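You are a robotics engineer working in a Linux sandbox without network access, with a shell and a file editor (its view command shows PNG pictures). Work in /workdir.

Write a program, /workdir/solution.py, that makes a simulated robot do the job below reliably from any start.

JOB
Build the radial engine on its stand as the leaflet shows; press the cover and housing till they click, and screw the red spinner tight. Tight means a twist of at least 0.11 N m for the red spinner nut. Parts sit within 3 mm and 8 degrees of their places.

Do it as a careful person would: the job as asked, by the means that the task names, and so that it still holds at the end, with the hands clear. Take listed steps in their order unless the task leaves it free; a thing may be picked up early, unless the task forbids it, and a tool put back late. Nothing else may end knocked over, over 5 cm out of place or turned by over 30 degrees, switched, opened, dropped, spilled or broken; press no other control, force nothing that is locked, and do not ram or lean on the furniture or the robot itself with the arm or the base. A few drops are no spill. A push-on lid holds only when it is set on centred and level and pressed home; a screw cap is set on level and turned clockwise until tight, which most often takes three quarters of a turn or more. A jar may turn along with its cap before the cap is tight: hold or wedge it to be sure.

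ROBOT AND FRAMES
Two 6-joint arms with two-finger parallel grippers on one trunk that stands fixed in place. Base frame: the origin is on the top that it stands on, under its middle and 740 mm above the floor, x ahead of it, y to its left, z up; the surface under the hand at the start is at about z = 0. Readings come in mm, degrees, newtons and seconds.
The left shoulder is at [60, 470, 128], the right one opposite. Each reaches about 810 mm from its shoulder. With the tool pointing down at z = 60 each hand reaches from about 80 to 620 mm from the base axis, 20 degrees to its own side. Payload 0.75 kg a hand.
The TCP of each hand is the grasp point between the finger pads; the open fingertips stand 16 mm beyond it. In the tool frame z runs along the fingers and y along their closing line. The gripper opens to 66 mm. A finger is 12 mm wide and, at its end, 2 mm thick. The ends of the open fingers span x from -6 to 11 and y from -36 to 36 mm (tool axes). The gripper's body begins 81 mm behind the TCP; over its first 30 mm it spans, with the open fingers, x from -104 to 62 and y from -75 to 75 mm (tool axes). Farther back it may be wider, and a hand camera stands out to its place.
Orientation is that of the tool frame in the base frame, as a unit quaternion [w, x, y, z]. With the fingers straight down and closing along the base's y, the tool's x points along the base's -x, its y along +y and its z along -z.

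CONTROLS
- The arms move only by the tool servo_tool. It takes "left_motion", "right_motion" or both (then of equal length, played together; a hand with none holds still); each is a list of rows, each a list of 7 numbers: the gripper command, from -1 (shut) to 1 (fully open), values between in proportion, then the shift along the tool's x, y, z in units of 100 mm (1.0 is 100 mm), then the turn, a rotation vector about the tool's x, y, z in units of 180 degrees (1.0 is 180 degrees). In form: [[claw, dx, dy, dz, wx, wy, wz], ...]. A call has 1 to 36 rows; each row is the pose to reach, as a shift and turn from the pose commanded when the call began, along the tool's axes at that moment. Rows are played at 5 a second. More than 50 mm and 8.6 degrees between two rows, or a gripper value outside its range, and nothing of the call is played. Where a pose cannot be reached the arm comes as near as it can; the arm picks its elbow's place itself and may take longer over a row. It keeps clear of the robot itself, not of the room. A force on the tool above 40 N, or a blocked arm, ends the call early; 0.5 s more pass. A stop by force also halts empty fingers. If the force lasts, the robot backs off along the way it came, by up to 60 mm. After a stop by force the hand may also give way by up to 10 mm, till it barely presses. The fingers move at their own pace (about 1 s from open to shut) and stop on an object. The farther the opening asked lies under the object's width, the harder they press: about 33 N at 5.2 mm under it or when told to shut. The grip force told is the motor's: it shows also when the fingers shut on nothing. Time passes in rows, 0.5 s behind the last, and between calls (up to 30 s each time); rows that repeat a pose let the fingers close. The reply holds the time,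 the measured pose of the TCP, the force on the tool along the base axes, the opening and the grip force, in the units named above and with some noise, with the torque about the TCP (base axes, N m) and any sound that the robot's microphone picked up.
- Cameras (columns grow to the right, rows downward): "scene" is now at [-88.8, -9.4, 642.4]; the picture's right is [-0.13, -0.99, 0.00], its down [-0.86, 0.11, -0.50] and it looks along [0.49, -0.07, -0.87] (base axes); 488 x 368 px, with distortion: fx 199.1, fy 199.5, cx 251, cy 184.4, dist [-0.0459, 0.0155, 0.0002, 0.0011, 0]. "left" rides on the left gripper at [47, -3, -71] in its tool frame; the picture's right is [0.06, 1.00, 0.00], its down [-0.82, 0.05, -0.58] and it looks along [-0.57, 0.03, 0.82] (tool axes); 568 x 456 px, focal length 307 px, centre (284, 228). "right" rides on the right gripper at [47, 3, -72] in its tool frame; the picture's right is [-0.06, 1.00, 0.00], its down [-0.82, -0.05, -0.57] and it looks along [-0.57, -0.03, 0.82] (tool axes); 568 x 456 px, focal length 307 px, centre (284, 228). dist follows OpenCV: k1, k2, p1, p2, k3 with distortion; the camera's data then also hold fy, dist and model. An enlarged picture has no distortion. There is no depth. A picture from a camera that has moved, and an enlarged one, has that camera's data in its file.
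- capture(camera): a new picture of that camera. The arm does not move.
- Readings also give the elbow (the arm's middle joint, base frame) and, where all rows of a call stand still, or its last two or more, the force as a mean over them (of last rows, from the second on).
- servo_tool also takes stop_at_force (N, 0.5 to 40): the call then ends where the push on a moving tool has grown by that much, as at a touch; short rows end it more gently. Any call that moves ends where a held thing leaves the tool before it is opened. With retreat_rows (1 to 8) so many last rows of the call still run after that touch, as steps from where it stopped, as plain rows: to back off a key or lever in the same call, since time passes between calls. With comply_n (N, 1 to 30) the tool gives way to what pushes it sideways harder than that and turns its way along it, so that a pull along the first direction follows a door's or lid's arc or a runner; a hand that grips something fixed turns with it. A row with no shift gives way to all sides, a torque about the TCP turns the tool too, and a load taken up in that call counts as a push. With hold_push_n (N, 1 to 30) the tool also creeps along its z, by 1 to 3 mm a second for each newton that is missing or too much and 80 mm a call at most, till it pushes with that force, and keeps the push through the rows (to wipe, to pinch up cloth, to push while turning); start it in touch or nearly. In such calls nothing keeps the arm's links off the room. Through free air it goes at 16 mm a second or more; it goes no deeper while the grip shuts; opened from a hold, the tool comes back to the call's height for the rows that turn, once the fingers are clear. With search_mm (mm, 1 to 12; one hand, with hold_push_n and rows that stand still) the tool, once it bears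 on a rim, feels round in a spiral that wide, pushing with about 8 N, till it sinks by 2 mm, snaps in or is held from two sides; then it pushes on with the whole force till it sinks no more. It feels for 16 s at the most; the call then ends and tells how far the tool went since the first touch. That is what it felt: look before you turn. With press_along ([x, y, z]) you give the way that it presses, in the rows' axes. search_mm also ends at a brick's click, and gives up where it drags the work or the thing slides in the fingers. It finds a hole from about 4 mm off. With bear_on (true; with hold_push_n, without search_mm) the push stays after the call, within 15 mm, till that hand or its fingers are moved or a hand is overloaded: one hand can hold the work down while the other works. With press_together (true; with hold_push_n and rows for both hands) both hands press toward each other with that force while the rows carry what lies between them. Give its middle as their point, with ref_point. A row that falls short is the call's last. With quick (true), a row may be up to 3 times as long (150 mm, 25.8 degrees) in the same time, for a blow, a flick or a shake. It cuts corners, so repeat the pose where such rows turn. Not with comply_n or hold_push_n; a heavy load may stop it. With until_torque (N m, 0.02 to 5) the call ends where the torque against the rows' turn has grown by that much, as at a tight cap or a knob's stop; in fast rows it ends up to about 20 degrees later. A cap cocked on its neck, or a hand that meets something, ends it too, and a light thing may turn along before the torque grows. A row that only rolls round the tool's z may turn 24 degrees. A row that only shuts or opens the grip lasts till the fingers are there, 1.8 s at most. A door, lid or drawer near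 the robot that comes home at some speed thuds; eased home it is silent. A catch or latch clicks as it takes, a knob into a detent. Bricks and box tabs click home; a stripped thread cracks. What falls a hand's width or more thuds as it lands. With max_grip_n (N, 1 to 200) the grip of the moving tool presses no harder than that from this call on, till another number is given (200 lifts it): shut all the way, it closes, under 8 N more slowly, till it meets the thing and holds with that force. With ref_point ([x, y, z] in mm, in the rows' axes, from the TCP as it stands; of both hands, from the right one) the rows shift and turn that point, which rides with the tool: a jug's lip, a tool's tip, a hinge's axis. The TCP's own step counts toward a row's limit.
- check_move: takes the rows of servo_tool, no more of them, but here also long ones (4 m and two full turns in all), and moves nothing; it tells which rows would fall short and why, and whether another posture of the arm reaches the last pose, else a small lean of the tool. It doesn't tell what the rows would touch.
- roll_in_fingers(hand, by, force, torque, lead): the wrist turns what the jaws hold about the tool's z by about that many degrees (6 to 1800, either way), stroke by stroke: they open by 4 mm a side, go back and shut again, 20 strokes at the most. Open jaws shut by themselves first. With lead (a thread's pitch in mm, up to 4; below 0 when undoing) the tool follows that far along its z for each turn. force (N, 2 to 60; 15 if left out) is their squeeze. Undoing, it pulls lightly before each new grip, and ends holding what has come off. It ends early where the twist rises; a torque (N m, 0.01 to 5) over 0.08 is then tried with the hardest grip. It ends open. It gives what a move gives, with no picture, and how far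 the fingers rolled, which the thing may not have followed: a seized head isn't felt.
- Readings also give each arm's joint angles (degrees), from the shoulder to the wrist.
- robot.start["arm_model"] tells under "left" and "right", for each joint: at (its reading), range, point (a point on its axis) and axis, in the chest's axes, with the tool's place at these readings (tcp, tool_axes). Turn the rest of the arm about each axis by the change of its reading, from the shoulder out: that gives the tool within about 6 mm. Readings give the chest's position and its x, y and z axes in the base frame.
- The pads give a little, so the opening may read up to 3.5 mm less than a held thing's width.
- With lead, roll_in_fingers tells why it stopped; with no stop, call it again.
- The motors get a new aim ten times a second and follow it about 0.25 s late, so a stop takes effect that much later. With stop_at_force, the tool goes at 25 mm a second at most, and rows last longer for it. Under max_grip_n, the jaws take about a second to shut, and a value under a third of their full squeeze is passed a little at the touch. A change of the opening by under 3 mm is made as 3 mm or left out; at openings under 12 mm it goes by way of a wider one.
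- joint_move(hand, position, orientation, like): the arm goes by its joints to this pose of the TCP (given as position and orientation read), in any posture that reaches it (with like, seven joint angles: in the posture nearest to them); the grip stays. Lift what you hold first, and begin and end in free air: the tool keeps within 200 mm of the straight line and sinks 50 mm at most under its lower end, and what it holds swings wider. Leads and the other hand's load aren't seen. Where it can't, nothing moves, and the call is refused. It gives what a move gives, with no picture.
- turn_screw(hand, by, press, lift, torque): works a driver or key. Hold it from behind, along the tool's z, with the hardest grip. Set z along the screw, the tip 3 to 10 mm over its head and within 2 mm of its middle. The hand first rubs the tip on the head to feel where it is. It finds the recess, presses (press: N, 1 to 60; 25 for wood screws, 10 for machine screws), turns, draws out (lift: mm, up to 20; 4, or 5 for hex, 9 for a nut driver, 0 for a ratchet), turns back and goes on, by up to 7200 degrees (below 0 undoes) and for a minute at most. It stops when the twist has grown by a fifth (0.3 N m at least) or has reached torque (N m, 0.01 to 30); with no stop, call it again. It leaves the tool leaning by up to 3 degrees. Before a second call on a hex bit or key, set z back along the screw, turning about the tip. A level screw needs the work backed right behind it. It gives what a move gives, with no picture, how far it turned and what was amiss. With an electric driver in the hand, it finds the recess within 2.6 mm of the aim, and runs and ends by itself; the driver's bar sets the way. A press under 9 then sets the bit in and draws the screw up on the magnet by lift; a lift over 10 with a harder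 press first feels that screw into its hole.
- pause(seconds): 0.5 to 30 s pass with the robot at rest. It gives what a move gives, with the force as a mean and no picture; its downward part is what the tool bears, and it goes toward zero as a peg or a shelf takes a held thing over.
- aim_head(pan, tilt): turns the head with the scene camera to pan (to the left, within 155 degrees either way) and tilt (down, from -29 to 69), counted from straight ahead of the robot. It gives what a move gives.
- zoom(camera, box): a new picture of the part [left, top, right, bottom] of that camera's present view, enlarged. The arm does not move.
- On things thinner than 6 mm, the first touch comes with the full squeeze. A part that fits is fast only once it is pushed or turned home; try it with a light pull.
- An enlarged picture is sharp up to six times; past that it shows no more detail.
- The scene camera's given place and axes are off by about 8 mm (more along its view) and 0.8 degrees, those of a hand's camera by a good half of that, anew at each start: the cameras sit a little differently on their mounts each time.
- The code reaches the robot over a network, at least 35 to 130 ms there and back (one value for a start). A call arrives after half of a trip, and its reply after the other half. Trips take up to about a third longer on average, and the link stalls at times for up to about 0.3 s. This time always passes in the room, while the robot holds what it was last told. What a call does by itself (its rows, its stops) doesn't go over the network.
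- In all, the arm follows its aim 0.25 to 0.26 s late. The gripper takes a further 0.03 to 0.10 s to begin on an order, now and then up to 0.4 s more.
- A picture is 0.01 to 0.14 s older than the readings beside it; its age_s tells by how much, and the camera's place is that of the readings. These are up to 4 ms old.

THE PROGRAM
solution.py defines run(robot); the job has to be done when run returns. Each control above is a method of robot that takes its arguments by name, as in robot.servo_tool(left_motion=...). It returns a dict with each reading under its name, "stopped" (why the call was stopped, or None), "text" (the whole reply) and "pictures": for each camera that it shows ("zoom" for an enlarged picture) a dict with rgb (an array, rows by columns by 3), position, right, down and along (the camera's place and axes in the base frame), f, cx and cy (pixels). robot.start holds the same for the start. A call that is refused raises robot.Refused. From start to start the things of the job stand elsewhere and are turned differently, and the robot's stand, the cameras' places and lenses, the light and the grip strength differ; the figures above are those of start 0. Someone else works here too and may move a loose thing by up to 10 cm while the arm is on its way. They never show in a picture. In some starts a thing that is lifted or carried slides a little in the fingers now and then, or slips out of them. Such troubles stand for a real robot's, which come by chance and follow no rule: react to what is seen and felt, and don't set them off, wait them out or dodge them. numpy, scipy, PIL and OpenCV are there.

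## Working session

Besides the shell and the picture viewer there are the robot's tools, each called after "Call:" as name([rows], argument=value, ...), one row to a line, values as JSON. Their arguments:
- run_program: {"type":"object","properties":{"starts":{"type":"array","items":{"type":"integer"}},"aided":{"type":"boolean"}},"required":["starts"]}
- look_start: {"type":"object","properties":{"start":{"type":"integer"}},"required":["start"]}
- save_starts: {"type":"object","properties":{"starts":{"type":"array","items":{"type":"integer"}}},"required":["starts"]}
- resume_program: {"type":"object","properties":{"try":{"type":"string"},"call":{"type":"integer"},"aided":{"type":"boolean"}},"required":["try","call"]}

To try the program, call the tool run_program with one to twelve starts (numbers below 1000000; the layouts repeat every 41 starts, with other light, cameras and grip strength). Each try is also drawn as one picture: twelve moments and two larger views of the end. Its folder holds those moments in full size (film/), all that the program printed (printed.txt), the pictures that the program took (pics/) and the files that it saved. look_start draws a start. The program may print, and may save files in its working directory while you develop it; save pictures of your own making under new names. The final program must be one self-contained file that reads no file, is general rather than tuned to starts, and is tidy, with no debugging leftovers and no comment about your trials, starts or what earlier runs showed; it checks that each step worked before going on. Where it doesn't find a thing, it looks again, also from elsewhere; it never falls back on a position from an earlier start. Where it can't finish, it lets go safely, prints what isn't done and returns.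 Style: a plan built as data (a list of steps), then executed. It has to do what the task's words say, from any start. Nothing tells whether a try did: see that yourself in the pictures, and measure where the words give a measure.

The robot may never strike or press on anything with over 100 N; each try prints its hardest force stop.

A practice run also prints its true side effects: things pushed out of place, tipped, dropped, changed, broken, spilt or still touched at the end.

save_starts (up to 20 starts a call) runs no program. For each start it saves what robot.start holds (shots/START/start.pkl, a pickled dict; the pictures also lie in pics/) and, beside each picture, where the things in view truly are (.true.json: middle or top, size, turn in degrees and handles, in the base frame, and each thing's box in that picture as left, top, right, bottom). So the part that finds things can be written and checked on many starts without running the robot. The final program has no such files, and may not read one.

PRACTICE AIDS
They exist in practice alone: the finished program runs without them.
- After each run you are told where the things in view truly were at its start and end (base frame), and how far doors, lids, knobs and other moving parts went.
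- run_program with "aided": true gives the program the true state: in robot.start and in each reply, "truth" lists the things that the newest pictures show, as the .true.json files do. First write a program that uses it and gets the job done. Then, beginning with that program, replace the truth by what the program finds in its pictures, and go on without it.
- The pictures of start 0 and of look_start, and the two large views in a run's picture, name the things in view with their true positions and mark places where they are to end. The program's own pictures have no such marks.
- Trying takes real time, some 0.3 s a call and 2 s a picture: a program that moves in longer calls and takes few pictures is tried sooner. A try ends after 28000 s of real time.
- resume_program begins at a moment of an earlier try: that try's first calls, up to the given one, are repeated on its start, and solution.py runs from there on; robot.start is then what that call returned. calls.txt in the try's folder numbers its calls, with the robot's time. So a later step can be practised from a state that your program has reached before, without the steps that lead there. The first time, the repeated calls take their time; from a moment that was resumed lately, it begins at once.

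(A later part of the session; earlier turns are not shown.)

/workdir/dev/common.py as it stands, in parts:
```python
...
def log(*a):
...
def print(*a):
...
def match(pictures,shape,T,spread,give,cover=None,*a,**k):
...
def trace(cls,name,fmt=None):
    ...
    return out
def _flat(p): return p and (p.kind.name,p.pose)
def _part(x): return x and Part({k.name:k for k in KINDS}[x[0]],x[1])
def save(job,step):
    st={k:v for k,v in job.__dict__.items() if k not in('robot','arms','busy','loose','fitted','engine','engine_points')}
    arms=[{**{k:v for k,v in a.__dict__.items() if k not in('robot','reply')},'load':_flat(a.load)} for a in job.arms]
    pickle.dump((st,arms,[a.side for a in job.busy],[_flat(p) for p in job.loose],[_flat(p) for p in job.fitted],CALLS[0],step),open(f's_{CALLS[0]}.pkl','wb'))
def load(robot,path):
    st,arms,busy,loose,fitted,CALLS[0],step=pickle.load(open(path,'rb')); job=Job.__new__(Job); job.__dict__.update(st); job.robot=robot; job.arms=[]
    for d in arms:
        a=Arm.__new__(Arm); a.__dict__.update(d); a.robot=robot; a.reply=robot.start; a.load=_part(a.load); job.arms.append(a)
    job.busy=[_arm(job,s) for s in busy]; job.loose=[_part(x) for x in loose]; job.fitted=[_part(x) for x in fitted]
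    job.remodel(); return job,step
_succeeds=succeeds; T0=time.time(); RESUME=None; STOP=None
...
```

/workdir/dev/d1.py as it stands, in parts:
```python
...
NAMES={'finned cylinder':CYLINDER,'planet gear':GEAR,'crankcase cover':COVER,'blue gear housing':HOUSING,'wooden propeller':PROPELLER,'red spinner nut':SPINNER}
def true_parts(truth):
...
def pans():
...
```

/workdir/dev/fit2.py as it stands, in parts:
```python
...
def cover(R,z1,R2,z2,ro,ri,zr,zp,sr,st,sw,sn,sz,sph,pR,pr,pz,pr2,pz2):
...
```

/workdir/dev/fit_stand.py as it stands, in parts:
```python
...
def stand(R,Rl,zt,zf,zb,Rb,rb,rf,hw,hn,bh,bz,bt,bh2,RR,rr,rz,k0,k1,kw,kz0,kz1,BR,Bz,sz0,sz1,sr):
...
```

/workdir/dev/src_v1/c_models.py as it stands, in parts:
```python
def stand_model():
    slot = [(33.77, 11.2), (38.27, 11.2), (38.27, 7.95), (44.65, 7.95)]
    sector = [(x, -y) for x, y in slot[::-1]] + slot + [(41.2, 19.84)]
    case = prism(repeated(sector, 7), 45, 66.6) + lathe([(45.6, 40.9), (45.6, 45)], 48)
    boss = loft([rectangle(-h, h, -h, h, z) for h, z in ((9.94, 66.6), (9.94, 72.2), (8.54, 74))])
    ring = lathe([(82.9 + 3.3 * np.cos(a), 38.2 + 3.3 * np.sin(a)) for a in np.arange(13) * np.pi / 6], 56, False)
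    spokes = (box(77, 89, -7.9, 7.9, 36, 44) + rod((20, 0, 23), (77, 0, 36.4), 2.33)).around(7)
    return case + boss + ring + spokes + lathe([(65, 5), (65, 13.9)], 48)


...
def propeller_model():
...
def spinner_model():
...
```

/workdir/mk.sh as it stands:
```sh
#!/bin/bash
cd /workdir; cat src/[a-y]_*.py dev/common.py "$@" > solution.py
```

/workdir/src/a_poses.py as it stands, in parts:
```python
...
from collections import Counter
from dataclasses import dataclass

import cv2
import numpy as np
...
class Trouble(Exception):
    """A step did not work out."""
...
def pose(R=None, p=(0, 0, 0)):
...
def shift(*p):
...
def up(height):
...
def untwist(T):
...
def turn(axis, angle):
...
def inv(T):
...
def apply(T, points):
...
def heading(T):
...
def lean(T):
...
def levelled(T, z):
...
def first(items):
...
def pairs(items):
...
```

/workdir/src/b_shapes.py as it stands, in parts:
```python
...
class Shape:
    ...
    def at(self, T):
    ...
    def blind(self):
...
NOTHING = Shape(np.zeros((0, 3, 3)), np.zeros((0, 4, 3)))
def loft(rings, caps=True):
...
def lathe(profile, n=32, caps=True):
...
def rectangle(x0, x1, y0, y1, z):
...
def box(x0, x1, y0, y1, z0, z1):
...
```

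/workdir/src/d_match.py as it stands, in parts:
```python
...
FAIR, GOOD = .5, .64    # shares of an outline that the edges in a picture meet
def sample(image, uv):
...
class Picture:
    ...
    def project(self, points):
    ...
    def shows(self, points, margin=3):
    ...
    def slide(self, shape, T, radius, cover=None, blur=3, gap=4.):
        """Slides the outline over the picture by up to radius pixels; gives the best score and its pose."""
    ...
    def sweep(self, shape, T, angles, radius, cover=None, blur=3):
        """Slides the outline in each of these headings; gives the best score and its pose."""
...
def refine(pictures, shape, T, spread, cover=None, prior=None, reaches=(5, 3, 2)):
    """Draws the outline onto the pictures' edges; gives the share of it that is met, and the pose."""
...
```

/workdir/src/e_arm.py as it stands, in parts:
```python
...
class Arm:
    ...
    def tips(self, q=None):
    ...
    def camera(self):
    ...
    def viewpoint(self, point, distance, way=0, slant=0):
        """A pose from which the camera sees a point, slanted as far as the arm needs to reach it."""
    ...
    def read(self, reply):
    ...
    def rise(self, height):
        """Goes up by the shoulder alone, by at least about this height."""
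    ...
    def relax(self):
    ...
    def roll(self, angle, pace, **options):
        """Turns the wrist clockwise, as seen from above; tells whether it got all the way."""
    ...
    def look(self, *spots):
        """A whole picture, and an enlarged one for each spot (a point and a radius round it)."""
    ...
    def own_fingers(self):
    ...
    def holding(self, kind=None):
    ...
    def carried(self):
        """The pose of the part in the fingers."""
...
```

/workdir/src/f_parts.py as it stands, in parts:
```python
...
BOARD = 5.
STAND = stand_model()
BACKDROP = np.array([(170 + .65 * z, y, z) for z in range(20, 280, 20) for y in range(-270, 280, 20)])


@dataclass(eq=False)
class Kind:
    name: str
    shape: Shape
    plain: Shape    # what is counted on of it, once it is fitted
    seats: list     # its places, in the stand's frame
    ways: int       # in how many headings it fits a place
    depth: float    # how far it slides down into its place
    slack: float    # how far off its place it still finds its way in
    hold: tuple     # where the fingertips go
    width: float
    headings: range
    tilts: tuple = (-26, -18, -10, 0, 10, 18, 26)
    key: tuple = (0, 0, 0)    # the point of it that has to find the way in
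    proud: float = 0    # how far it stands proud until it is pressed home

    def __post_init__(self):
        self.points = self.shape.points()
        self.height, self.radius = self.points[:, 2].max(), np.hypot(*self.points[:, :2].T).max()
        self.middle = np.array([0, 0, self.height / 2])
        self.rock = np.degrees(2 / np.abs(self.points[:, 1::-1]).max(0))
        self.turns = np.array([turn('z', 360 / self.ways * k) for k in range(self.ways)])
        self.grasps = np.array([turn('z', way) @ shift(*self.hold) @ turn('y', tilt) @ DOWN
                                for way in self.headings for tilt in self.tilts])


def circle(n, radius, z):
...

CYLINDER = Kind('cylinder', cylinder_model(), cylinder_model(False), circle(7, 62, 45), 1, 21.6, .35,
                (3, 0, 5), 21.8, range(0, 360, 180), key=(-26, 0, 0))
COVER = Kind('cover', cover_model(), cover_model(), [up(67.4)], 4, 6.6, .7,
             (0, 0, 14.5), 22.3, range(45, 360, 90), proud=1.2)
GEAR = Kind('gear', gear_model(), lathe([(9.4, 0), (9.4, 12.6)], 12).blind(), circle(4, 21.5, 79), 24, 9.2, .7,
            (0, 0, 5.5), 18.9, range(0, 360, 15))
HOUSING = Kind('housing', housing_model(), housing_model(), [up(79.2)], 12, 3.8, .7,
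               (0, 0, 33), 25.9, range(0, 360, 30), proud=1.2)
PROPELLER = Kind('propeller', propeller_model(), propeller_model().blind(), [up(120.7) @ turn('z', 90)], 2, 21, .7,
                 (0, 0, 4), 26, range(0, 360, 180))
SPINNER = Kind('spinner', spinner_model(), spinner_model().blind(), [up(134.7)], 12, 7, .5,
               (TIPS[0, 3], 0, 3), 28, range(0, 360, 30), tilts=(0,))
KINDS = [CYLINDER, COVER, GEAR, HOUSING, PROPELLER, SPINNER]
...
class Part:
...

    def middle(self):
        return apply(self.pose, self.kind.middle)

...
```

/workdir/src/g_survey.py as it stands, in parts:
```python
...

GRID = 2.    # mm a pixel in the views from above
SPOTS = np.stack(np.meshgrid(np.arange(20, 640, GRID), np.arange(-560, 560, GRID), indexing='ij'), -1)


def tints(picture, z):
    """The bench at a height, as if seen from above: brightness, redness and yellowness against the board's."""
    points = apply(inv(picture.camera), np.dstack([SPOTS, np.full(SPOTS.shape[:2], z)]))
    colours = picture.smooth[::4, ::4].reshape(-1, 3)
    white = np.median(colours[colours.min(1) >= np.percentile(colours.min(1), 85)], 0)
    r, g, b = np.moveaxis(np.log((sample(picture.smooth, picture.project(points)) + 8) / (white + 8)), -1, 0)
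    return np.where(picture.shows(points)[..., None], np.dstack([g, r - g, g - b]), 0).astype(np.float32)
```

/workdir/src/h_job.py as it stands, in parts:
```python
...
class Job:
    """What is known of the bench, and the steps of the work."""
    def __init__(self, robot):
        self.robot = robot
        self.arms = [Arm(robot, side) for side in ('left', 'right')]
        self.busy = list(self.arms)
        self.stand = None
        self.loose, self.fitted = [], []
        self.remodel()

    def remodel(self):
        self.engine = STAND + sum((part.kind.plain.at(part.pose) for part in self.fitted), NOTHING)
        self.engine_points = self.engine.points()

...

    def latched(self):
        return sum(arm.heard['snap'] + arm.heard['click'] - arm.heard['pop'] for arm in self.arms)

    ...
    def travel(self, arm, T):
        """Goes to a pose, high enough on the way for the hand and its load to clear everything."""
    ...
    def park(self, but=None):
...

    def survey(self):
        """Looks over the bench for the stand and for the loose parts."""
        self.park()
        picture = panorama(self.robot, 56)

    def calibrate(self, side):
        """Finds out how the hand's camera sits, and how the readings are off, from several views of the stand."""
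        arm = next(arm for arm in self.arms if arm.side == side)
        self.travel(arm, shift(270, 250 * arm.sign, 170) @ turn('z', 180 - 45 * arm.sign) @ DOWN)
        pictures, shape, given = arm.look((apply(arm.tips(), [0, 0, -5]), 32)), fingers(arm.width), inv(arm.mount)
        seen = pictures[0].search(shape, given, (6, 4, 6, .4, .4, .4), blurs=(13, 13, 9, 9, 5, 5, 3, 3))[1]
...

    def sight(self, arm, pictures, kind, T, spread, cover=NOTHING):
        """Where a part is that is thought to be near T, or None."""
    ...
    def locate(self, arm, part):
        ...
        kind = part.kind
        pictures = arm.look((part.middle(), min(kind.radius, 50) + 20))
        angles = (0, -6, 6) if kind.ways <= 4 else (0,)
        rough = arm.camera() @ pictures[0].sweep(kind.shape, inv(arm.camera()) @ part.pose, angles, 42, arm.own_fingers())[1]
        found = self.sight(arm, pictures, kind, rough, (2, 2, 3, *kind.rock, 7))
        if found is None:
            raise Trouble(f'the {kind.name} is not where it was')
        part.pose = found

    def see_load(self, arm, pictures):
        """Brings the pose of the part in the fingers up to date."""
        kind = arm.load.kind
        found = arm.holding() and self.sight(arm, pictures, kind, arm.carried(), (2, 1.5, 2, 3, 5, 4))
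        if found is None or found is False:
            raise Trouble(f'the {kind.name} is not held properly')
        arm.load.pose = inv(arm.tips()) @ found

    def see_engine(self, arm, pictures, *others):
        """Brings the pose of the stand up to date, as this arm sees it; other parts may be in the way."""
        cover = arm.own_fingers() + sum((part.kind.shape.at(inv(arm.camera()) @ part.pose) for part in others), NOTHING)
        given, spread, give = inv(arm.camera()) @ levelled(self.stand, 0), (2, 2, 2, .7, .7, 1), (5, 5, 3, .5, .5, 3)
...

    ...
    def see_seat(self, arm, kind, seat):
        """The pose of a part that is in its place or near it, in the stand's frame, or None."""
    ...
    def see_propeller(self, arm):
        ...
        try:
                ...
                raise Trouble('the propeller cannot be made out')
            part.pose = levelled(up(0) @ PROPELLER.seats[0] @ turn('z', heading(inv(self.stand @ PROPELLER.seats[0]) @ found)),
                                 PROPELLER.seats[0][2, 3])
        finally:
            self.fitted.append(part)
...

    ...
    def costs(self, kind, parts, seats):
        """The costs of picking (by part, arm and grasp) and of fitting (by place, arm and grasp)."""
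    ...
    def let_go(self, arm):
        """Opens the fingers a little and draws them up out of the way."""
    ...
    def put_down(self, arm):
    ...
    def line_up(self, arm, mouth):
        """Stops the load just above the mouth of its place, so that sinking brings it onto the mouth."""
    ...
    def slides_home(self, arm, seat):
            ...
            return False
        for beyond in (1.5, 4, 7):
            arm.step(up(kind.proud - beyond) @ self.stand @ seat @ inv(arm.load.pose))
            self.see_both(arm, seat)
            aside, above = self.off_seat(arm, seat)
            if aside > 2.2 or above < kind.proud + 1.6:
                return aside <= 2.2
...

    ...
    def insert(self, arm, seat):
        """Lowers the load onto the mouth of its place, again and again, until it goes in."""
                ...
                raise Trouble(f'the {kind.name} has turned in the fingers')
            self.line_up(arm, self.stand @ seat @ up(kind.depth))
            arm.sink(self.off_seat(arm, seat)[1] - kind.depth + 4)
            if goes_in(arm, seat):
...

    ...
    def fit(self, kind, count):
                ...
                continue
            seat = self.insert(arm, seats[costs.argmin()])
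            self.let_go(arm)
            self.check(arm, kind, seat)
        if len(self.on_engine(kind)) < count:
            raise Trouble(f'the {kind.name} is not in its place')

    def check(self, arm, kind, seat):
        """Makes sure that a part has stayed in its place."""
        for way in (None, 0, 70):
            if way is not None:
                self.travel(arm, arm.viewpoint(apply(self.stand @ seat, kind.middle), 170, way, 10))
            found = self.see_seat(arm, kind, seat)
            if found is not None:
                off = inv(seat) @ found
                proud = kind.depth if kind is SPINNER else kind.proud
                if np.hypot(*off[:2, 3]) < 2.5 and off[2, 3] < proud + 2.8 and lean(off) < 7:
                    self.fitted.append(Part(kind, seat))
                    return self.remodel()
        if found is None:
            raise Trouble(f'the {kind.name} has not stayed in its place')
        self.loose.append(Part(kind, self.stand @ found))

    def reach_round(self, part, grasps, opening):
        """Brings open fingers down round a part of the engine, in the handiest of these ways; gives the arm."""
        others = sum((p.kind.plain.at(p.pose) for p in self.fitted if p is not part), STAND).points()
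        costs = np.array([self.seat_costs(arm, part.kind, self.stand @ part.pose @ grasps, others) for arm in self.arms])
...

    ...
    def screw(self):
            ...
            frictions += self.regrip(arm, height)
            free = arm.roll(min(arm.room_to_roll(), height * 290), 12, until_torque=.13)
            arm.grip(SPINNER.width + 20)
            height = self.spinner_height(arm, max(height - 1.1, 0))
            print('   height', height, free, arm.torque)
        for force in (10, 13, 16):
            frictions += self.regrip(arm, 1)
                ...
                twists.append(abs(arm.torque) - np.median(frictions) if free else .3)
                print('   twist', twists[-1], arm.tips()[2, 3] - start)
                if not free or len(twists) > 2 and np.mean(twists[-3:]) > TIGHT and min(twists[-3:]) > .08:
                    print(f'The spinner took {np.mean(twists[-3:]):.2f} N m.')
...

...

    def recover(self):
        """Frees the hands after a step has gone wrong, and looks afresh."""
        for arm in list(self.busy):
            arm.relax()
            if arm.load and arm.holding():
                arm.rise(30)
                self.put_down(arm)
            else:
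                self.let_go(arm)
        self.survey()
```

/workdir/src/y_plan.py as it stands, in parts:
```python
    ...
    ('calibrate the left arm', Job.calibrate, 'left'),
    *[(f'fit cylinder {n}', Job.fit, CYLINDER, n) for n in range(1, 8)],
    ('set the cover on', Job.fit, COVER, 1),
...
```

```bash
cd /workdir && python3 - <<'EOF'
s=open('src/g_survey.py').read()
s=s[:s.index('GRID = 2.')]
s+='''GRID = 2.    # mm a pixel in the views from above
SPOTS = np.stack(np.meshgrid(np.arange(30, 650, GRID), np.arange(-560, 580, GRID), indexing='ij'), -1)


def silhouette(tris, size):
    image = np.zeros(size[::-1], np.uint8)
    for corners in np.clip(tris * 4 - 2, -2e4, 2e4).astype(np.int32):
        cv2.fillConvexPoly(image, corners, 1, shift=2)
    return image


def grown(image, pixels):
    return cv2.dilate(image, cv2.getStructuringElement(cv2.MORPH_ELLIPSE, (2 * pixels + 1,) * 2))


def likeness(picture, tint, z, cover):
    """The bench at a height, as if seen from above: how like a tint it is, where nothing known covers it."""
    points = apply(inv(picture.camera), np.dstack([SPOTS, np.full(SPOTS.shape[:2], z)]))
    uv, colours = picture.project(points), picture.smooth[::4, ::4].reshape(-1, 3)
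    colours = colours[colours.max(1) <= max(250, np.median(colours.max(1)))]
    white = np.median(colours[colours.min(1) >= np.percentile(colours.min(1), 85)], 0)
    r, g, b = np.moveaxis(np.log((sample(picture.smooth, uv) + 8) / (white + 8)), -1, 0)
    off = (np.dstack([g, r - g, g - b]) - tint) / ([.25, .06, .09] + .2 * np.abs(tint))
    covered = grown(silhouette(picture.project(cover.tris[(cover.tris[..., 2] > 5).all(1)]), picture.size), 2)
    return (np.exp(-.5 * (off ** 2).sum(2)) * picture.shows(points) * (1 - sample(covered, uv))).astype(np.float32)


def patches(like, shape, headings):
    """Where the shape's footprint stands out most in a map of likeness: the contrast and the pose, best first."""
    n, maps = int(np.abs(shape.tris[..., :2]).max() / GRID) + 12, []
    for angle in headings:
        foot = silhouette(apply(turn('z', angle), shape.tris)[..., 1::-1] / GRID + n + .5, (2 * n + 1,) * 2)
        rim = grown(foot, 8) - grown(foot, 4)
        maps.append(cv2.filter2D(like, -1, foot / foot.sum() - rim / rim.sum(), borderType=cv2.BORDER_REPLICATE))
    best = np.max(maps, 0)
    for i, j in sorted(np.argwhere((best == grown(best, 8)) & (best > .15)).tolist(), key=lambda ij: -best[tuple(ij)]):
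        yield best[i, j], shift(*SPOTS[i, j], BOARD) @ turn('z', headings[np.argmax([m[i, j] for m in maps])])


def find_stand(picture):
    """The pose of the stand in the camera's frame, found by its copper ring."""
    ring = lathe([(79, 0), (87, 0)], caps=False)
    for _, T in islice(patches(likeness(picture, COPPER, 40, NOTHING), ring, [0]), 3):
        rough = picture.sweep(STAND, inv(picture.camera) @ levelled(T, 0), range(-26, 26, 3), 12)[1]
        rough = match([picture], STAND, rough, (2, 2, 5, 1, 1, 2), (20, 20, 20, 2, 2, 9))[1]
        fits = [refine([picture], STAND, rough @ T, (1, 1, 1, .1, .1, .1), reaches=(2,)) for T in circle(7, 0, 0)]
        share, seen = max(fits, key=first)
        if share > FAIR:
            return seen
    raise Trouble('the stand is not in sight')


def find_parts(picture, kind, count, known, cover):
    """Up to so many loose parts of a kind, apart from the known ones."""
    world, found = inv(picture.camera), []
    like = likeness(picture, kind.tint, BOARD + min(kind.height, 30) / 2,
                    sum((part.kind.shape.at(world @ part.pose) for part in known), cover))
    angles = {1: (-10, 0, 10, 170, 180, 190), 2: range(-8, 9, 2), 4: range(0, 90, 8)}.get(kind.ways, [0])
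    for contrast, T in islice(patches(like, kind.shape, range(0, 180, 10) if kind.ways < 4 else [0]), count + 4):
        score, seen = picture.sweep(kind.plain, world @ T, angles, 8 * picture.f / (world @ T)[2, 3], cover)
        seen = picture.camera @ seen
        ray = seen[:3, 3] - picture.camera[:3, 3]
        found.append((contrast, score, Part(kind, levelled(shift(*ray * (BOARD - seen[2, 3]) / ray[2]) @ seen, BOARD))))
    return found


'''
open('src/g_survey.py','w').write(s)
s=open('src/a_poses.py').read()
s=s.replace("from dataclasses import dataclass\n","from dataclasses import dataclass\nfrom itertools import islice\n")
open('src/a_poses.py','w').write(s)
s=open('src/f_parts.py').read()
s=s.replace('''STAND = stand_model()
BACKDROP = np.array([(170 + .65 * z, y, z) for z in range(20, 280, 20) for y in range(-270, 280, 20)])
''','''STAND = stand_model()
COPPER = (-.8, .47, .43)
BACKDROP = np.array([(170 + .65 * z, y, z) for z in range(20, 280, 20) for y in range(-270, 280, 20)])
LEAFLET = box(190, 360, -230, 300, 0, 1).blind()
''')
s=s.replace('''    name: str
''','''    name: str
    tint: tuple     # its brightness, redness and yellowness against the board's (logarithms)
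''')
s=s.replace("Kind('cylinder', ","Kind('cylinder', (-1.4, -.02, -.09), ").replace("Kind('cover', ","Kind('cover', (-.72, -.05, -.1), ").replace("Kind('gear', ","Kind('gear', (-.8, .25, 1.05), ")
s=s.replace("Kind('housing', ","Kind('housing', (-1, -.45, -.5), ").replace("Kind('propeller', ","Kind('propeller', (-.65, .35, .35), ").replace("Kind('spinner', ","Kind('spinner', (-1.3, .97, .07), ")
open('src/f_parts.py','w').write(s)
EOF
cat > dev/d3.py <<'EOF'
exec(open('/workdir/dev/d1.py').read())
GEAR.plain=lathe([(9.2, 0), (9.2, 12.6)], 16); PROPELLER.plain=PROPELLER.shape; SPINNER.plain=SPINNER.shape
for n,pic,parts in pans():
    t0=time.time(); T=find_stand(pic); t1=time.time()
    fits=[refine([pic], STAND, T @ R, (1, 1, 1, .1, .1, .1), reaches=(2,))[0] for R in circle(7, 0, 0)]
    print(n,untwist(pic.camera@T),round(fits[0]-max(fits[1:]),3),'%.1fs'%(t1-t0))
    pic.camera=shift(370.3,15.1,0)@inv(T); cover=(STAND+LEAFLET).at(T); t0=time.time()
    for k in KINDS:
        good=[];bad=[];err=[]
        for c,s,p in find_parts(pic,k,len(k.seats),[],cover):
            d=[(np.linalg.norm((p.pose-q.pose)[:2,3]),(heading(inv(q.pose)@p.pose)+180/k.ways)%(360/k.ways)-180/k.ways) for q in parts if q.kind is k]
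            d=min(d)
            if d[0]<12: good.append((c,s)); err.append(np.abs(d))
            else: bad.append('%.2f/%.2f@%d,%d'%(c,s,*p.pose[:2,3]))
        print('   ',k.name,len(good),'min',np.min(good,0) if good else '','err',np.max(err,0).round(0) if good else '','BAD',*bad[:2])
EOF
OMP_NUM_THREADS=1 python3 dev/d3.py
```

```text
2 [ 372.31   -0.53    5.51    0.29   -0.69 -103.95] -0.01 1.0s
    cylinder 0 min  err  BAD 0.57/0.45@145,31 0.57/0.43@85,52
    cover 0 min  err  BAD 0.41/0.28@542,131 0.25/0.26@464,-326
    gear 0 min  err  BAD 0.71/0.62@462,152
    housing 0 min  err  BAD
    propeller 0 min  err  BAD 0.21/0.21@25,-268 0.19/0.11@554,389
    spinner 0 min  err  BAD 0.50/0.53@429,-152
14 [359.55   6.33  -1.74   0.31   0.61  -0.73] 0.017 0.9s
    cylinder 6 min [0.53 0.43] err [3. 4.] BAD 0.65/0.06@72,-391 0.56/0.11@149,-448
    cover 1 min [0.7  0.49] err [0. 0.] BAD 0.23/0.19@23,4 0.19/0.08@96,562
    gear 4 min [0.62 0.6 ] err [1. 6.] BAD
    housing 1 min [0.32 0.57] err [0. 8.] BAD
    propeller 1 min [0.59 0.57] err [1. 0.] BAD 0.28/0.16@182,582 0.24/0.15@264,545
    spinner 1 min [0.52 0.55] err [3. 5.] BAD 0.36/0.13@391,572 0.35/0.23@213,583
15 [373.33   8.87  -2.12  -0.06   0.43   0.08] 0.026 1.2s
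    cylinder 7 min [0.51 0.42] err [2. 5.] BAD 0.57/0.08@147,-446 0.53/0.15@138,-493
    cover 1 min [0.69 0.49] err [1. 5.] BAD 0.26/0.20@22,-5 0.16/0.05@28,-503
    gear 4 min [0.59 0.59] err [1. 7.] BAD
    housing 1 min [0.31 0.48] err [1. 9.] BAD
    propeller 1 min [0.58 0.55] err [1. 0.] BAD 0.22/0.15@174,574 0.22/0.18@172,537
    spinner 1 min [0.42 0.59] err [ 4. 15.] BAD 0.40/0.12@379,581 0.38/0.21@212,580
18 [377.17  19.8   12.11   0.58  -0.34   0.11] 0.011 1.0s
    cylinder 6 min [0.58 0.42] err [1. 7.] BAD 0.58/0.12@128,574 0.55/0.11@144,-445
    cover 1 min [0.74 0.48] err [0. 5.] BAD 0.32/0.20@23,-4 0.16/0.03@106,406
    gear 4 min [0.58 0.52] err [6. 6.] BAD
    housing 1 min [0.37 0.61] err [1. 0.] BAD
    propeller 1 min [0.58 0.55] err [1. 1.] BAD 0.25/0.15@175,574 0.19/0.14@225,-458
    spinner 1 min [0.65 0.61] err [ 1. 11.] BAD 0.36/0.22@212,580 0.36/0.15@378,580
19 [367.46  26.32   2.04   0.67  -0.35  -0.04] 0.002 1.0s
    cylinder 5 min [0.55 0.37] err [ 3. 11.] BAD 0.54/0.10@149,-444 0.53/0.12@151,450
    cover 1 min [0.76 0.48] err [0. 0.] BAD 0.30/0.19@23,-4 0.16/0.03@106,406
    gear 4 min [0.61 0.59] err [7. 7.] BAD
    housing 1 min [0.35 0.57] err [1. 7.] BAD
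    propeller 1 min [0.44 0.51] err [1. 1.] BAD 0.25/0.16@182,585 0.24/0.17@173,539
    spinner 1 min [0.7  0.58] err [0. 2.] BAD 0.38/0.21@212,581 0.38/0.13@377,581
42 [374.6   17.36   6.06  -0.54  -0.36 102.98] 0.001 0.9s
    cylinder 0 min  err  BAD 0.62/0.08@44,417 0.57/0.52@508,-44
    cover 0 min  err  BAD 0.77/0.47@182,-38 0.30/0.24@433,362
    gear 0 min  err  BAD 0.71/0.62@84,-36 0.62/0.66@244,51
    housing 0 min  err  BAD
    propeller 0 min  err  BAD 0.57/0.58@166,216 0.23/0.19@646,-391
    spinner 0 min  err  BAD 0.63/0.61@459,152
47 [374.26  22.15  14.29  -0.8   -0.34 103.57] 0.008 0.9s
    cylinder 0 min  err  BAD 0.64/0.49@527,-45 0.60/0.08@46,423
    cover 0 min  err  BAD 0.75/0.49@178,-12 0.31/0.24@433,362
    gear 0 min  err  BAD 0.71/0.65@404,-109 0.71/0.38@56,-66
    housing 0 min  err  BAD 0.24/0.62@43,46
    propeller 0 min  err  BAD 0.49/0.54@208,189 0.22/0.13@634,-367
    spinner 0 min  err  BAD 0.57/0.56@516,154
48 [ 389.63    9.36   -8.41    0.68   -1.09 -103.25] 0.005 0.8s
    cylinder 0 min  err  BAD 0.66/0.07@91,-418 0.61/0.48@215,79
    cover 0 min  err  BAD 0.43/0.27@541,130 0.39/0.30@465,-328
    gear 0 min  err  BAD 0.73/0.57@402,158
    housing 0 min  err  BAD
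    propeller 0 min  err  BAD 0.18/0.18@543,315 0.17/0.08@649,316
    spinner 0 min  err  BAD 0.64/0.56@164,-183
50 [385.66  19.07  -5.42   0.31  -0.79  -0.43] 0.013 0.8s
    cylinder 7 min [0.48 0.42] err [3. 5.] BAD 0.55/0.09@147,-443 0.53/0.14@136,-488
    cover 1 min [0.74 0.48] err [0. 2.] BAD 0.29/0.19@22,-4 0.15/0.03@106,394
    gear 4 min [0.58 0.62] err [1. 6.] BAD
    housing 1 min [0.35 0.57] err [0. 9.] BAD
    propeller 1 min [0.52 0.54] err [0. 1.] BAD 0.26/0.19@182,573 0.26/0.22@182,543
    spinner 1 min [0.43 0.54] err [1. 3.] BAD 0.40/0.21@211,581 0.39/0.14@379,578
51 [369.54   9.07  11.94  -0.14  -0.52  -0.18] 0.003 0.9s
    cylinder 7 min [0.47 0.36] err [ 5. 13.] BAD 0.64/0.09@149,-448 0.50/0.15@141,-505
    cover 1 min [0.64 0.49] err [0. 0.] BAD 0.30/0.19@23,-4 0.16/0.19@494,201
    gear 4 min [0.54 0.49] err [5. 7.] BAD
    housing 1 min [0.27 0.6 ] err [1. 4.] BAD
    propeller 1 min [0.46 0.53] err [0. 1.] BAD 0.25/0.17@182,582 0.19/0.17@592,-320
    spinner 1 min [0.72 0.51] err [0. 4.] BAD 0.39/0.22@212,582 0.37/0.14@392,572
52 [354.03  -2.34  -6.12  -0.09   0.51 101.52] 0.003 0.8s
    cylinder 0 min  err  BAD 0.66/0.06@60,390 0.53/0.48@544,-49
    cover 1 min [0.21 0.29] err [ 4. 24.] BAD 0.76/0.48@136,-2 0.28/0.25@482,-353
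    gear 0 min  err  BAD 0.58/0.65@210,96 0.53/0.57@30,-68
    housing 0 min  err  BAD
    propeller 0 min  err  BAD 0.45/0.54@377,209 0.23/0.13@51,-80
    spinner 0 min  err  BAD 0.20/0.32@244,-331
```

```bash
cd /workdir && python3 - <<'EOF'
s=open('src/c_models.py').read()
s=s.replace('''def stand_model():
''','''def boss_model():
    return loft([rectangle(-h, h, -h, h, z) for h, z in ((9.94, 66.6), (9.94, 72.2), (8.54, 74))])


def stand_model():
''')
s=s.replace("    boss = loft([rectangle(-h, h, -h, h, z) for h, z in ((9.94, 66.6), (9.94, 72.2), (8.54, 74))])\n","").replace("case + boss + ring","case + boss_model() + ring")
open('src/c_models.py','w').write(s)
s=open('src/g_survey.py').read()
s=s.replace('''        rough = match([picture], STAND, rough, (2, 2, 5, 1, 1, 2), (20, 20, 20, 2, 2, 9))[1]
        fits = [refine([picture], STAND, rough @ T, (1, 1, 1, .1, .1, .1), reaches=(2,)) for T in circle(7, 0, 0)]
        share, seen = max(fits, key=first)
        if share > FAIR:
            return seen
''','''        share, seen = match([picture], STAND, rough, (2, 2, 5, 1, 1, 2), (20, 20, 20, 2, 2, 9))
        if share > FAIR:
            return max(seen @ circle(7, 0, 0), key=lambda T: picture.slide(boss_model(), T, 1, blur=1, gap=1)[0])
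''').replace("count + 4","count + 12")
open('src/g_survey.py','w').write(s)
s=open('dev/d3.py').read()
s=s.replace("fits=[refine([pic], STAND, T @ R, (1, 1, 1, .1, .1, .1), reaches=(2,))[0] for R in circle(7, 0, 0)]","fits=[pic.slide(boss_model(), T@R, 1, blur=1, gap=1)[0] for R in circle(7, 0, 0)]").replace("round(fits[0]-max(fits[1:]),3)","np.array(fits)")
s=s.replace("for c,s,p in find_parts(pic,k,len(k.seats),[],cover):","for c,s,p in sorted(find_parts(pic,k,len(k.seats),[],cover),key=lambda x:-x[1]):").replace("*bad[:2])","*bad[:1],end='')").replace("'%.1fs'%(t1-t0))","'%.1fs'%(t1-t0),end='\\n')").replace("k.name,len(good)","k.name[:3],len(good)")
s+='''    h=[p for p in parts if p.kind is HOUSING][0]; uv=pic.project(apply(inv(pic.camera)@h.pose,[[-30,0,23],[0,30,23],[0,-30,23]])); c=np.log(sample(pic.smooth,uv[None])[0]+8)-np.log(np.percentile(pic.smooth[200:350,500:1100].reshape(-1,3),80,0)+8); print('\\n   blue',np.c_[c[:,1],c[:,0]-c[:,1],c[:,1]-c[:,2]].mean(0),'%.1fs'%(time.time()-t0))
'''
open('dev/d3.py','w').write(s)
EOF
OMP_NUM_THREADS=1 python3 dev/d3.py | sed 's/  */ /g'
```

```text
2 [372.26 -0.52 5.6 -0.31 -0.57 -1.1 ] [0.45 0.08 0.23 0.11 0.08 0.25 0.05] 1.2s
 cyl 7 min [0.45 0.42] err [2. 6.] BAD 0.34/0.19@31,-9 cov 1 min [0.72 0.46] err [ 0. 10.] BAD 0.28/0.16@22,3 gea 4 min [0.67 0.42] err [3. 7.] BAD hou 1 min [0.27 0.45] err [ 2. 10.] BAD pro 1 min [0.58 0.56] err [0. 0.] BAD 0.18/0.41@531,3 spi 1 min [0.5 0.52] err [ 1. 14.] BAD 0.39/0.21@211,581
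 blue [-0.67 -0.09 -0.18] 1.2s
14 [359.5 6.31 -1.69 0.31 0.6 -0.73] [0.49 0.06 0.23 0.11 0.11 0.23 0.06] 1.0s
 cyl 7 min [0.36 0.43] err [3. 6.] BAD 0.37/0.22@31,-9 cov 1 min [0.7 0.49] err [0. 2.] BAD 0.23/0.19@23,4 gea 4 min [0.62 0.59] err [1. 6.] BAD hou 1 min [0.32 0.57] err [0. 8.] BAD pro 1 min [0.59 0.57] err [1. 0.] BAD 0.19/0.26@523,-270 spi 1 min [0.52 0.54] err [2. 5.] BAD 0.35/0.23@213,583
 blue [-0.83 -0.21 -0.29] 1.1s
15 [373.34 8.85 -2.11 -0.06 0.42 0.09] [0.45 0.05 0.23 0.08 0.1 0.24 0.07] 1.0s
 cyl 7 min [0.51 0.42] err [2. 5.] BAD 0.40/0.20@34,-11 cov 1 min [0.69 0.48] err [1. 5.] BAD 0.26/0.20@22,-5 gea 4 min [0.59 0.59] err [1. 7.] BAD hou 1 min [0.31 0.48] err [1. 9.] BAD pro 1 min [0.58 0.55] err [1. 0.] BAD 0.22/0.41@529,-60 spi 1 min [0.42 0.59] err [ 4. 15.] BAD 0.38/0.21@212,580
 blue [-0.88 -0.23 -0.36] 1.2s
18 [377.14 19.78 12.15 0.58 -0.34 0.11] [0.49 0.08 0.26 0.1 0.11 0.27 0.08] 0.9s
 cyl 7 min [0.48 0.43] err [1. 7.] BAD 0.34/0.21@32,-8 cov 1 min [0.74 0.48] err [0. 3.] BAD 0.32/0.20@23,-4 gea 4 min [0.58 0.51] err [6. 6.] BAD hou 1 min [0.37 0.61] err [1. 0.] BAD pro 1 min [0.58 0.55] err [1. 1.] BAD 0.16/0.31@521,-246 spi 1 min [0.65 0.61] err [ 1. 11.] BAD 0.36/0.22@213,580
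 blue [-0.89 -0.29 -0.4 ] 1.2s
19 [367.43 26.33 2.06 0.67 -0.35 -0.04] [0.46 0.07 0.24 0.13 0.1 0.27 0.06] 0.9s
 cyl 7 min [0.43 0.37] err [ 3. 11.] BAD 0.35/0.22@31,-7 cov 1 min [0.76 0.48] err [0. 0.] BAD 0.30/0.19@23,-4 gea 4 min [0.61 0.59] err [7. 7.] BAD hou 1 min [0.35 0.57] err [1. 7.] BAD pro 1 min [0.44 0.51] err [1. 1.] BAD 0.24/0.25@308,-252 spi 1 min [0.7 0.59] err [0. 2.] BAD 0.38/0.21@212,581
 blue [-0.67 -0.18 -0.27] 1.1s
42 [374.61 17.38 6.02 -0.05 -0.57 0.13] [0.49 0.09 0.25 0.12 0.11 0.26 0.08] 0.8s
 cyl 7 min [0.49 0.42] err [2. 9.] BAD 0.37/0.20@31,-8 cov 1 min [0.77 0.46] err [0. 6.] BAD 0.19/0.22@442,296 gea 4 min [0.61 0.58] err [5. 6.] BAD hou 1 min [0.31 0.58] err [ 1. 15.] BAD pro 1 min [0.65 0.55] err [0. 1.] BAD 0.17/0.19@527,-259 spi 1 min [0.63 0.63] err [2. 7.] BAD 0.41/0.22@212,581
 blue [-0.81 -0.2 -0.28] 1.2s
47 [374.25 22.14 14.29 -0.21 -0.72 0.72] [0.46 0.06 0.23 0.09 0.1 0.25 0.07] 0.9s
 cyl 7 min [0.54 0.39] err [7. 4.] BAD 0.35/0.20@35,-12 cov 1 min [0.75 0.48] err [0. 1.] BAD 0.29/0.18@23,-3 gea 4 min [0.62 0.44] err [5. 5.] BAD hou 1 min [0.31 0.61] err [1. 1.] BAD pro 1 min [0.49 0.53] err [0. 1.] BAD 0.21/0.40@532,-77 spi 1 min [0.56 0.56] err [ 2. 14.] BAD 0.40/0.23@212,581
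 blue [-0.65 -0.24 -0.31] 1.1s
48 [389.61 9.36 -8.36 -0.37 -1.05 -0.39] [0.45 0.06 0.25 0.1 0.09 0.26 0.06] 0.9s
 cyl 7 min [0.46 0.4 ] err [6. 7.] BAD 0.33/0.20@34,-12 cov 1 min [0.73 0.47] err [0. 0.] BAD 0.30/0.19@22,-4 gea 4 min [0.68 0.57] err [2. 7.] BAD hou 1 min [0.35 0.49] err [1. 3.] BAD pro 1 min [0.42 0.49] err [1. 1.] BAD 0.25/0.24@182,548 spi 1 min [0.64 0.56] err [0. 4.] BAD 0.37/0.23@210,580
 blue [-0.62 -0.16 -0.26] 1.1s
50 [385.63 19.08 -5.37 0.3 -0.79 -0.42] [0.47 0.07 0.25 0.12 0.1 0.27 0.08] 1.0s
 cyl 7 min [0.48 0.42] err [3. 5.] BAD 0.34/0.20@34,-12 cov 1 min [0.74 0.48] err [0. 0.] BAD 0.29/0.19@22,-4 gea 4 min [0.57 0.62] err [1. 6.] BAD hou 1 min [0.35 0.57] err [0. 9.] BAD pro 1 min [0.52 0.54] err [1. 1.] BAD 0.26/0.22@182,543 spi 1 min [0.43 0.54] err [1. 3.] BAD 0.40/0.21@211,581
 blue [-0.86 -0.3 -0.38] 1.3s
51 [369.52 9.08 11.94 -0.14 -0.53 -0.19] [0.49 0.05 0.23 0.09 0.09 0.26 0.06] 0.9s
 cyl 7 min [0.47 0.37] err [ 5. 13.] BAD 0.50/0.15@141,-505 cov 1 min [0.64 0.49] err [0. 0.] BAD 0.16/0.19@494,201 gea 4 min [0.54 0.5 ] err [3. 7.] BAD hou 1 min [0.27 0.6 ] err [1. 4.] BAD pro 1 min [0.46 0.53] err [1. 1.] BAD 0.15/0.38@522,-178 spi 1 min [0.72 0.51] err [0. 4.] BAD 0.39/0.22@212,582
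 blue [-0.62 -0.26 -0.35] 1.3s
52 [354.03 -2.35 -6.12 -0.39 0.22 -1.34] [0.44 0.03 0.22 0.1 0.09 0.19 0.07] 0.9s
 cyl 7 min [0.51 0.43] err [3. 5.] BAD 0.50/0.13@151,474 cov 1 min [0.76 0.48] err [0. 2.] BAD 0.16/0.19@465,403 gea 4 min [0.58 0.56] err [6. 4.] BAD hou 1 min [0.31 0.47] err [2. 9.] BAD pro 1 min [0.39 0.53] err [1. 1.] BAD 0.18/0.39@520,-45 spi 1 min [0.64 0.45] err [ 3. 15.] BAD 0.41/0.21@212,580
 blue [-0.71 -0.17 -0.24] 1.1s
```

```bash
cd /workdir && python3 - <<'EOF'
def sub(path, *pairs):
    s=open(path).read()
    for a,b in zip(pairs[::2],pairs[1::2]):
        assert s.count(a)==1,(path,a,s.count(a))
        s=s.replace(a,b)
    open(path,'w').write(s)
open('dev/ed.py','w').write('''def sub(path, *pairs):
    path='/workdir/'+path; s=open(path).read()
    for a,b in zip(pairs[::2],pairs[1::2]):
        assert s.count(a)==1,(path,a,s.count(a))
        s=s.replace(a,b)
    open(path,'w').write(s)
def between(path,a,b,new):
    path='/workdir/'+path; s=open(path).read(); assert s.count(a)==1,(a,s.count(a)); i=s.index(a); j=s.index(b,i+1) if b else len(s)
    open(path,'w').write(s[:i]+new+s[j:])
''')
exec(open('dev/ed.py').read())
between('src/g_survey.py','def find_parts(',None,'''def find_parts(picture, kind, cover):
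    """The loose parts of a kind that a picture shows by their tint and their outline, the surest first."""
    world, candidates, found = inv(picture.camera), [], []
    like = likeness(picture, kind.tint, BOARD + min(kind.height, 30) / 2, cover)
    angles = {1: (-10, 0, 10, 170, 180, 190), 2: range(-8, 9, 2), 4: range(0, 90, 8)}.get(kind.ways, [0])
    for contrast, T in islice(patches(like, kind.shape, range(0, 180, 10) if kind.ways < 4 else [0]), 24):
        score, seen = picture.sweep(kind.plain, world @ T, angles, 8 * picture.f / (world @ T)[2, 3], cover)
        seen = picture.camera @ seen
        ray = seen[:3, 3] - picture.camera[:3, 3]
        if score > .28 and contrast * score > .115:
            candidates.append((-contrast * score, levelled(shift(*ray * (BOARD - seen[2, 3]) / ray[2]) @ seen, BOARD)))
    for _, T in sorted(candidates, key=first):
        if all(np.linalg.norm(part.points() - T[:3, 3], axis=1).min() > 8 for part in found):
            found.append(Part(kind, T))
    return found


''')
sub('src/f_parts.py',
 "    plain: Shape    # what is counted on of it, once it is fitted\n","    plain: Shape    # the same without its fine detail\n",
 "lathe([(9.4, 0), (9.4, 12.6)], 12).blind()","lathe([(9.2, 0), (9.2, 12.6)], 16)",
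 "propeller_model().blind()","propeller_model()","spinner_model().blind()","spinner_model()","(-1, -.45, -.5)","(-.85, -.3, -.35)",
 '''    def middle(self):''','''    def seen_from(self, camera):
        return self.kind.shape.at(inv(camera) @ self.pose)

    def middle(self):''')
sub('src/h_job.py',
'''        self.stand = None
        self.loose, self.fitted = [], []
''','''        self.stand = self.scene_mount = None
        self.tilts = cycle((56, 52, 60))
        self.loose, self.fitted, self.doubted = [], [], []
''',
'''        self.engine = STAND + sum((part.kind.plain.at(part.pose) for part in self.fitted), NOTHING)
''','''        """Puts the model of the engine together; parts that can turn or rise only hide things."""
        self.engine = STAND
        for part in self.fitted:
            shape = part.kind.plain.at(part.pose)
            self.engine += shape if part.kind in (CYLINDER, COVER, HOUSING) else shape.blind()
''',
'''    def latched(self):''','''    def missing(self, kind):
        return len(kind.seats) - sum(part.kind is kind for part in self.loose + self.fitted)

    def latched(self):''',
"sum((part.kind.shape.at(inv(arm.camera()) @ part.pose) for part in others), NOTHING)","sum((part.seen_from(arm.camera()) for part in others), NOTHING)",
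'''        pictures = arm.look((part.middle(), min(kind.radius, 50) + 20))
        angles = (0, -6, 6) if kind.ways <= 4 else (0,)
        rough = arm.camera() @ pictures[0].sweep(kind.shape, inv(arm.camera()) @ part.pose, angles, 42, arm.own_fingers())[1]
        found = self.sight(arm, pictures, kind, rough, (2, 2, 3, *kind.rock, 7))
        if found is None:
            raise Trouble(f'the {kind.name} is not where it was')
        part.pose = found
''','''        angles = {1: (-7, 0, 7, 173, 180, 187), 2: (-6, -3, 0, 3, 6), 4: range(0, 90, 6)}.get(kind.ways, (-8, 0, 8))
        for way in (None, 50):
            if way is not None:
                self.travel(arm, arm.viewpoint(part.middle(), 160, way))
            pictures, given = arm.look((part.middle(), min(kind.radius, 50) + 20)), inv(arm.camera()) @ part.pose
            rough = arm.camera() @ pictures[0].sweep(kind.shape, given, angles, 42, arm.own_fingers())[1]
            found = self.sight(arm, pictures, kind, rough, (2, 2, 3, *kind.rock, 7))
            if found is not None:
                part.pose = found
                return
        self.doubted.append(part)
        raise Trouble(f'the {kind.name} is not where it was')
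''',
'''        kind = arm.load.kind
        found = arm.holding() and self.sight(arm, pictures, kind, arm.carried(), (2, 1.5, 2, 3, 5, 4))
        if found is None or found is False:
''','''        kind = arm.load.kind
        if not arm.holding():
            raise Trouble(f'the {kind.name} is not in the fingers')
        found = self.sight(arm, pictures, kind, arm.carried(), (2, 1.5, 2, 3, 5, 4))
        if found is None:
''',
'''            part.pose = levelled(up(0) @ PROPELLER.seats[0] @ turn('z', heading(inv(self.stand @ PROPELLER.seats[0]) @ found)),
                                 PROPELLER.seats[0][2, 3])
''','''            part.pose = up(part.pose[2, 3]) @ turn('z', heading(inv(self.stand) @ found))
''',
'''        for beyond in (1.5, 4, 7):
''','''        for beyond, left in ((1.5, 0), (3.5, .4), (6, .6)):
''',
"above < kind.proud + 1.6:","above < kind.proud + max(1.6, left * (kind.depth - kind.proud)):",
'''            self.line_up(arm, self.stand @ seat @ up(kind.depth))
''','''            aside = turn('z', 137 * attempt)[:2, 0] * .35 * np.sqrt(max(attempt - 2, 0))
            self.line_up(arm, self.stand @ seat @ shift(*aside, kind.depth))
''',
"            self.check(arm, kind, seat)\n","            if not self.check(arm, kind, seat):\n                raise Trouble(f'the {kind.name} has not stayed in its place')\n",
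"            print('   height', height, free, arm.torque)\n","",
"free = arm.roll(min(","arm.roll(min(",
"                print('   twist', twists[-1], arm.tips()[2, 3] - start)\n","",
"            seat = self.insert(arm, seats[costs.argmin()])\n","            self.aimed_at = Part(kind, seats[costs.argmin()])\n            seat = self.insert(arm, self.aimed_at.pose)\n",
"self.stand = self.scene_mount = None","self.stand = self.scene_mount = self.aimed_at = None",
)
between('src/h_job.py','    def survey(self):','    def calibrate(','''    def collect(self, picture, cover):
        """Adds the loose parts in a picture to those that are known."""
        cover += (self.engine + LEAFLET).at(inv(picture.camera) @ self.stand)
        for kind in KINDS:
            if self.missing(kind) > 0:
                known = sum((part.seen_from(picture.camera) for part in self.loose), cover)
                self.loose += find_parts(picture, kind, known)[:self.missing(kind)]

    def survey(self):
        """Looks over the bench with the scene camera. The stand, level on the board, shows how that camera sits."""
        self.park()
        picture = panorama(self.robot, next(self.tilts))
        if self.stand is None:
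            seen = find_stand(picture)
            self.stand = levelled(picture.camera @ seen, 0)
            self.scene_mount = inv(picture.camera) @ self.stand @ inv(seen)
        picture.camera = picture.camera @ self.scene_mount
        rough = picture.sweep(self.engine, inv(picture.camera) @ levelled(self.stand, 0), range(-21, 22, 3), 110, blur=5)[1]
        share, seen = match([picture], self.engine, rough, (2, 2, 5, 1, 1, 2), (20, 20, 20, 2, 2, 9))
        if share > FAIR:
            self.stand = levelled(picture.camera @ seen, 0)
        self.loose = []
        self.collect(picture, sum((part.seen_from(picture.camera) for part in self.doubted[-1:]), NOTHING))

    def hunt(self):
        """Looks with the hand cameras for parts that are still missing."""
        spots = [(x, side * y, 0) for x, y in ((120, 60), (-90, 110), (100, 330), (-140, 330)) for side in (1, -1)]
        for spot in [part.middle() for part in self.doubted[-1:]] + list(apply(self.stand, spots)):
            if all(self.missing(kind) <= 0 for kind in KINDS):
                break
            arm = self.arms[int(spot[1] < self.stand[1, 3])]
            self.travel(arm, arm.viewpoint(spot, 250))
            picture = arm.look()[0]
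            picture.camera = arm.camera()
            self.collect(picture, arm.own_fingers())
        self.doubted = []

''')
between('src/h_job.py','    def check(self','    def reach_round(','''    def check(self, arm, kind, seat):
        """Tells whether a part is in its place or near it, and notes it as fitted or as loose."""
        self.aimed_at = None
        for way in (None, 0, 70):
            if way is not None:
                self.travel(arm, arm.viewpoint(apply(self.stand @ seat, kind.middle), 170, way, 10))
            found = self.see_seat(arm, kind, seat)
            if found is not None:
                off = inv(seat) @ found
                proud = kind.depth if kind is SPINNER else kind.proud
                if np.hypot(*off[:2, 3]) < 2.5 and off[2, 3] < proud + 2.8 and lean(off) < 7:
                    self.fitted.append(Part(kind, seat))
                    self.remodel()
                    return True
        if found is not None:
            self.loose.append(Part(kind, self.stand @ found))
        return found is not None

''')
between('src/h_job.py','    def recover(self):',None,'''    def recover(self):
        """Frees the hands after a step has gone wrong, and looks afresh."""
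        for arm in list(self.busy):
            arm.relax()
            if arm.load and arm.holding():
                arm.rise(30)
                self.put_down(arm)
            else:
                self.let_go(arm)
        self.survey()
        if self.aimed_at and self.missing(self.aimed_at.kind) > 0:
            self.check(self.arms[0], self.aimed_at.kind, self.aimed_at.pose)
        if all(arm.sightings for arm in self.arms):
            self.hunt()


''')
sub('src/a_poses.py',"import islice","import cycle, islice")
sub('src/y_plan.py',"    *[(f'fit cylinder","    ('look for hidden parts', Job.hunt),\n    *[(f'fit cylinder")
s=open('src/y_plan.py').read().lstrip('\n'); open('src/y_plan.py','w').write(s)
sub('dev/common.py',"'loose','fitted','engine','engine_points')}","'loose','fitted','engine','engine_points','doubted','aimed_at','tilts')}",
"    job.remodel(); return job,step","    job.doubted=[]; job.aimed_at=None; job.tilts=cycle((56,52,60)); job.remodel(); return job,step",
"def _flat(p):","""def _found(j,a,r):
    T=true_parts(j.robot.truth or []); off=np.r_[j.stand[:2,3]-[370.3,15.1]]
    log('   found',{k.name:j.missing(k) for k in KINDS if j.missing(k)} or 'all','stand',untwist(j.stand))
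    if j.fitted or len(j.loose)<15:
        for p in j.loose: log('      ',p.kind.name,untwist(p.pose).round(0))
        for t in j.robot.truth or []:
            if t['name'] in NAMES and (t['centre'][2]<40 or t['tilt']>5): log('       true',t['name'],t['centre'],t['size'],t['yaw'],'tilt',t['tilt'])
trace(Job,'collect',_found)
def _flat(p):""")
EOF
cat > dev/d4.py <<'EOF'
exec(open('/workdir/dev/d1.py').read())
for n,pic,parts in pans():
    t0=time.time(); job=Job.__new__(Job); job.fitted=[]; job.doubted=[]; job.remodel(); job.stand=None; job.busy=[]; job.robot=None; job.tilts=cycle([1])
    panorama=lambda *a: pic
    job.survey(); W=shift(370.3,15.1,0)@inv(job.stand); out=[]
    for p in job.loose:
        k=p.kind; P=W@p.pose
        d=min((np.linalg.norm((P-q.pose)[:2,3]),abs((heading(inv(q.pose)@P)+180/k.ways)%(360/k.ways)-180/k.ways)) for q in parts if q.kind is k)
        if d[0]>7 or (d[1]>10 and k.ways<5): out.append((k.name,np.round(d).tolist()))
    print(n,len(job.loose),out,'%.1fs'%(time.time()-t0))
EOF
OMP_NUM_THREADS=1 python3 dev/d4.py; ./mk.sh; python3 -c "import solution"
```

```text
2 15 [] 3.3s
14 15 [] 3.0s
15 15 [] 3.4s
18 15 [] 3.0s
19 15 [('cylinder', [1.0, 11.0]), ('gear', [7.0, 4.0])] 3.0s
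42 15 [] 3.3s
47 15 [('cylinder', [9.0, 8.0])] 3.2s
48 15 [] 3.0s
50 15 [] 2.9s
51 15 [('cylinder', [2.0, 11.0]), ('cylinder', [2.0, 13.0])] 3.0s
52 15 [] 3.3s
```

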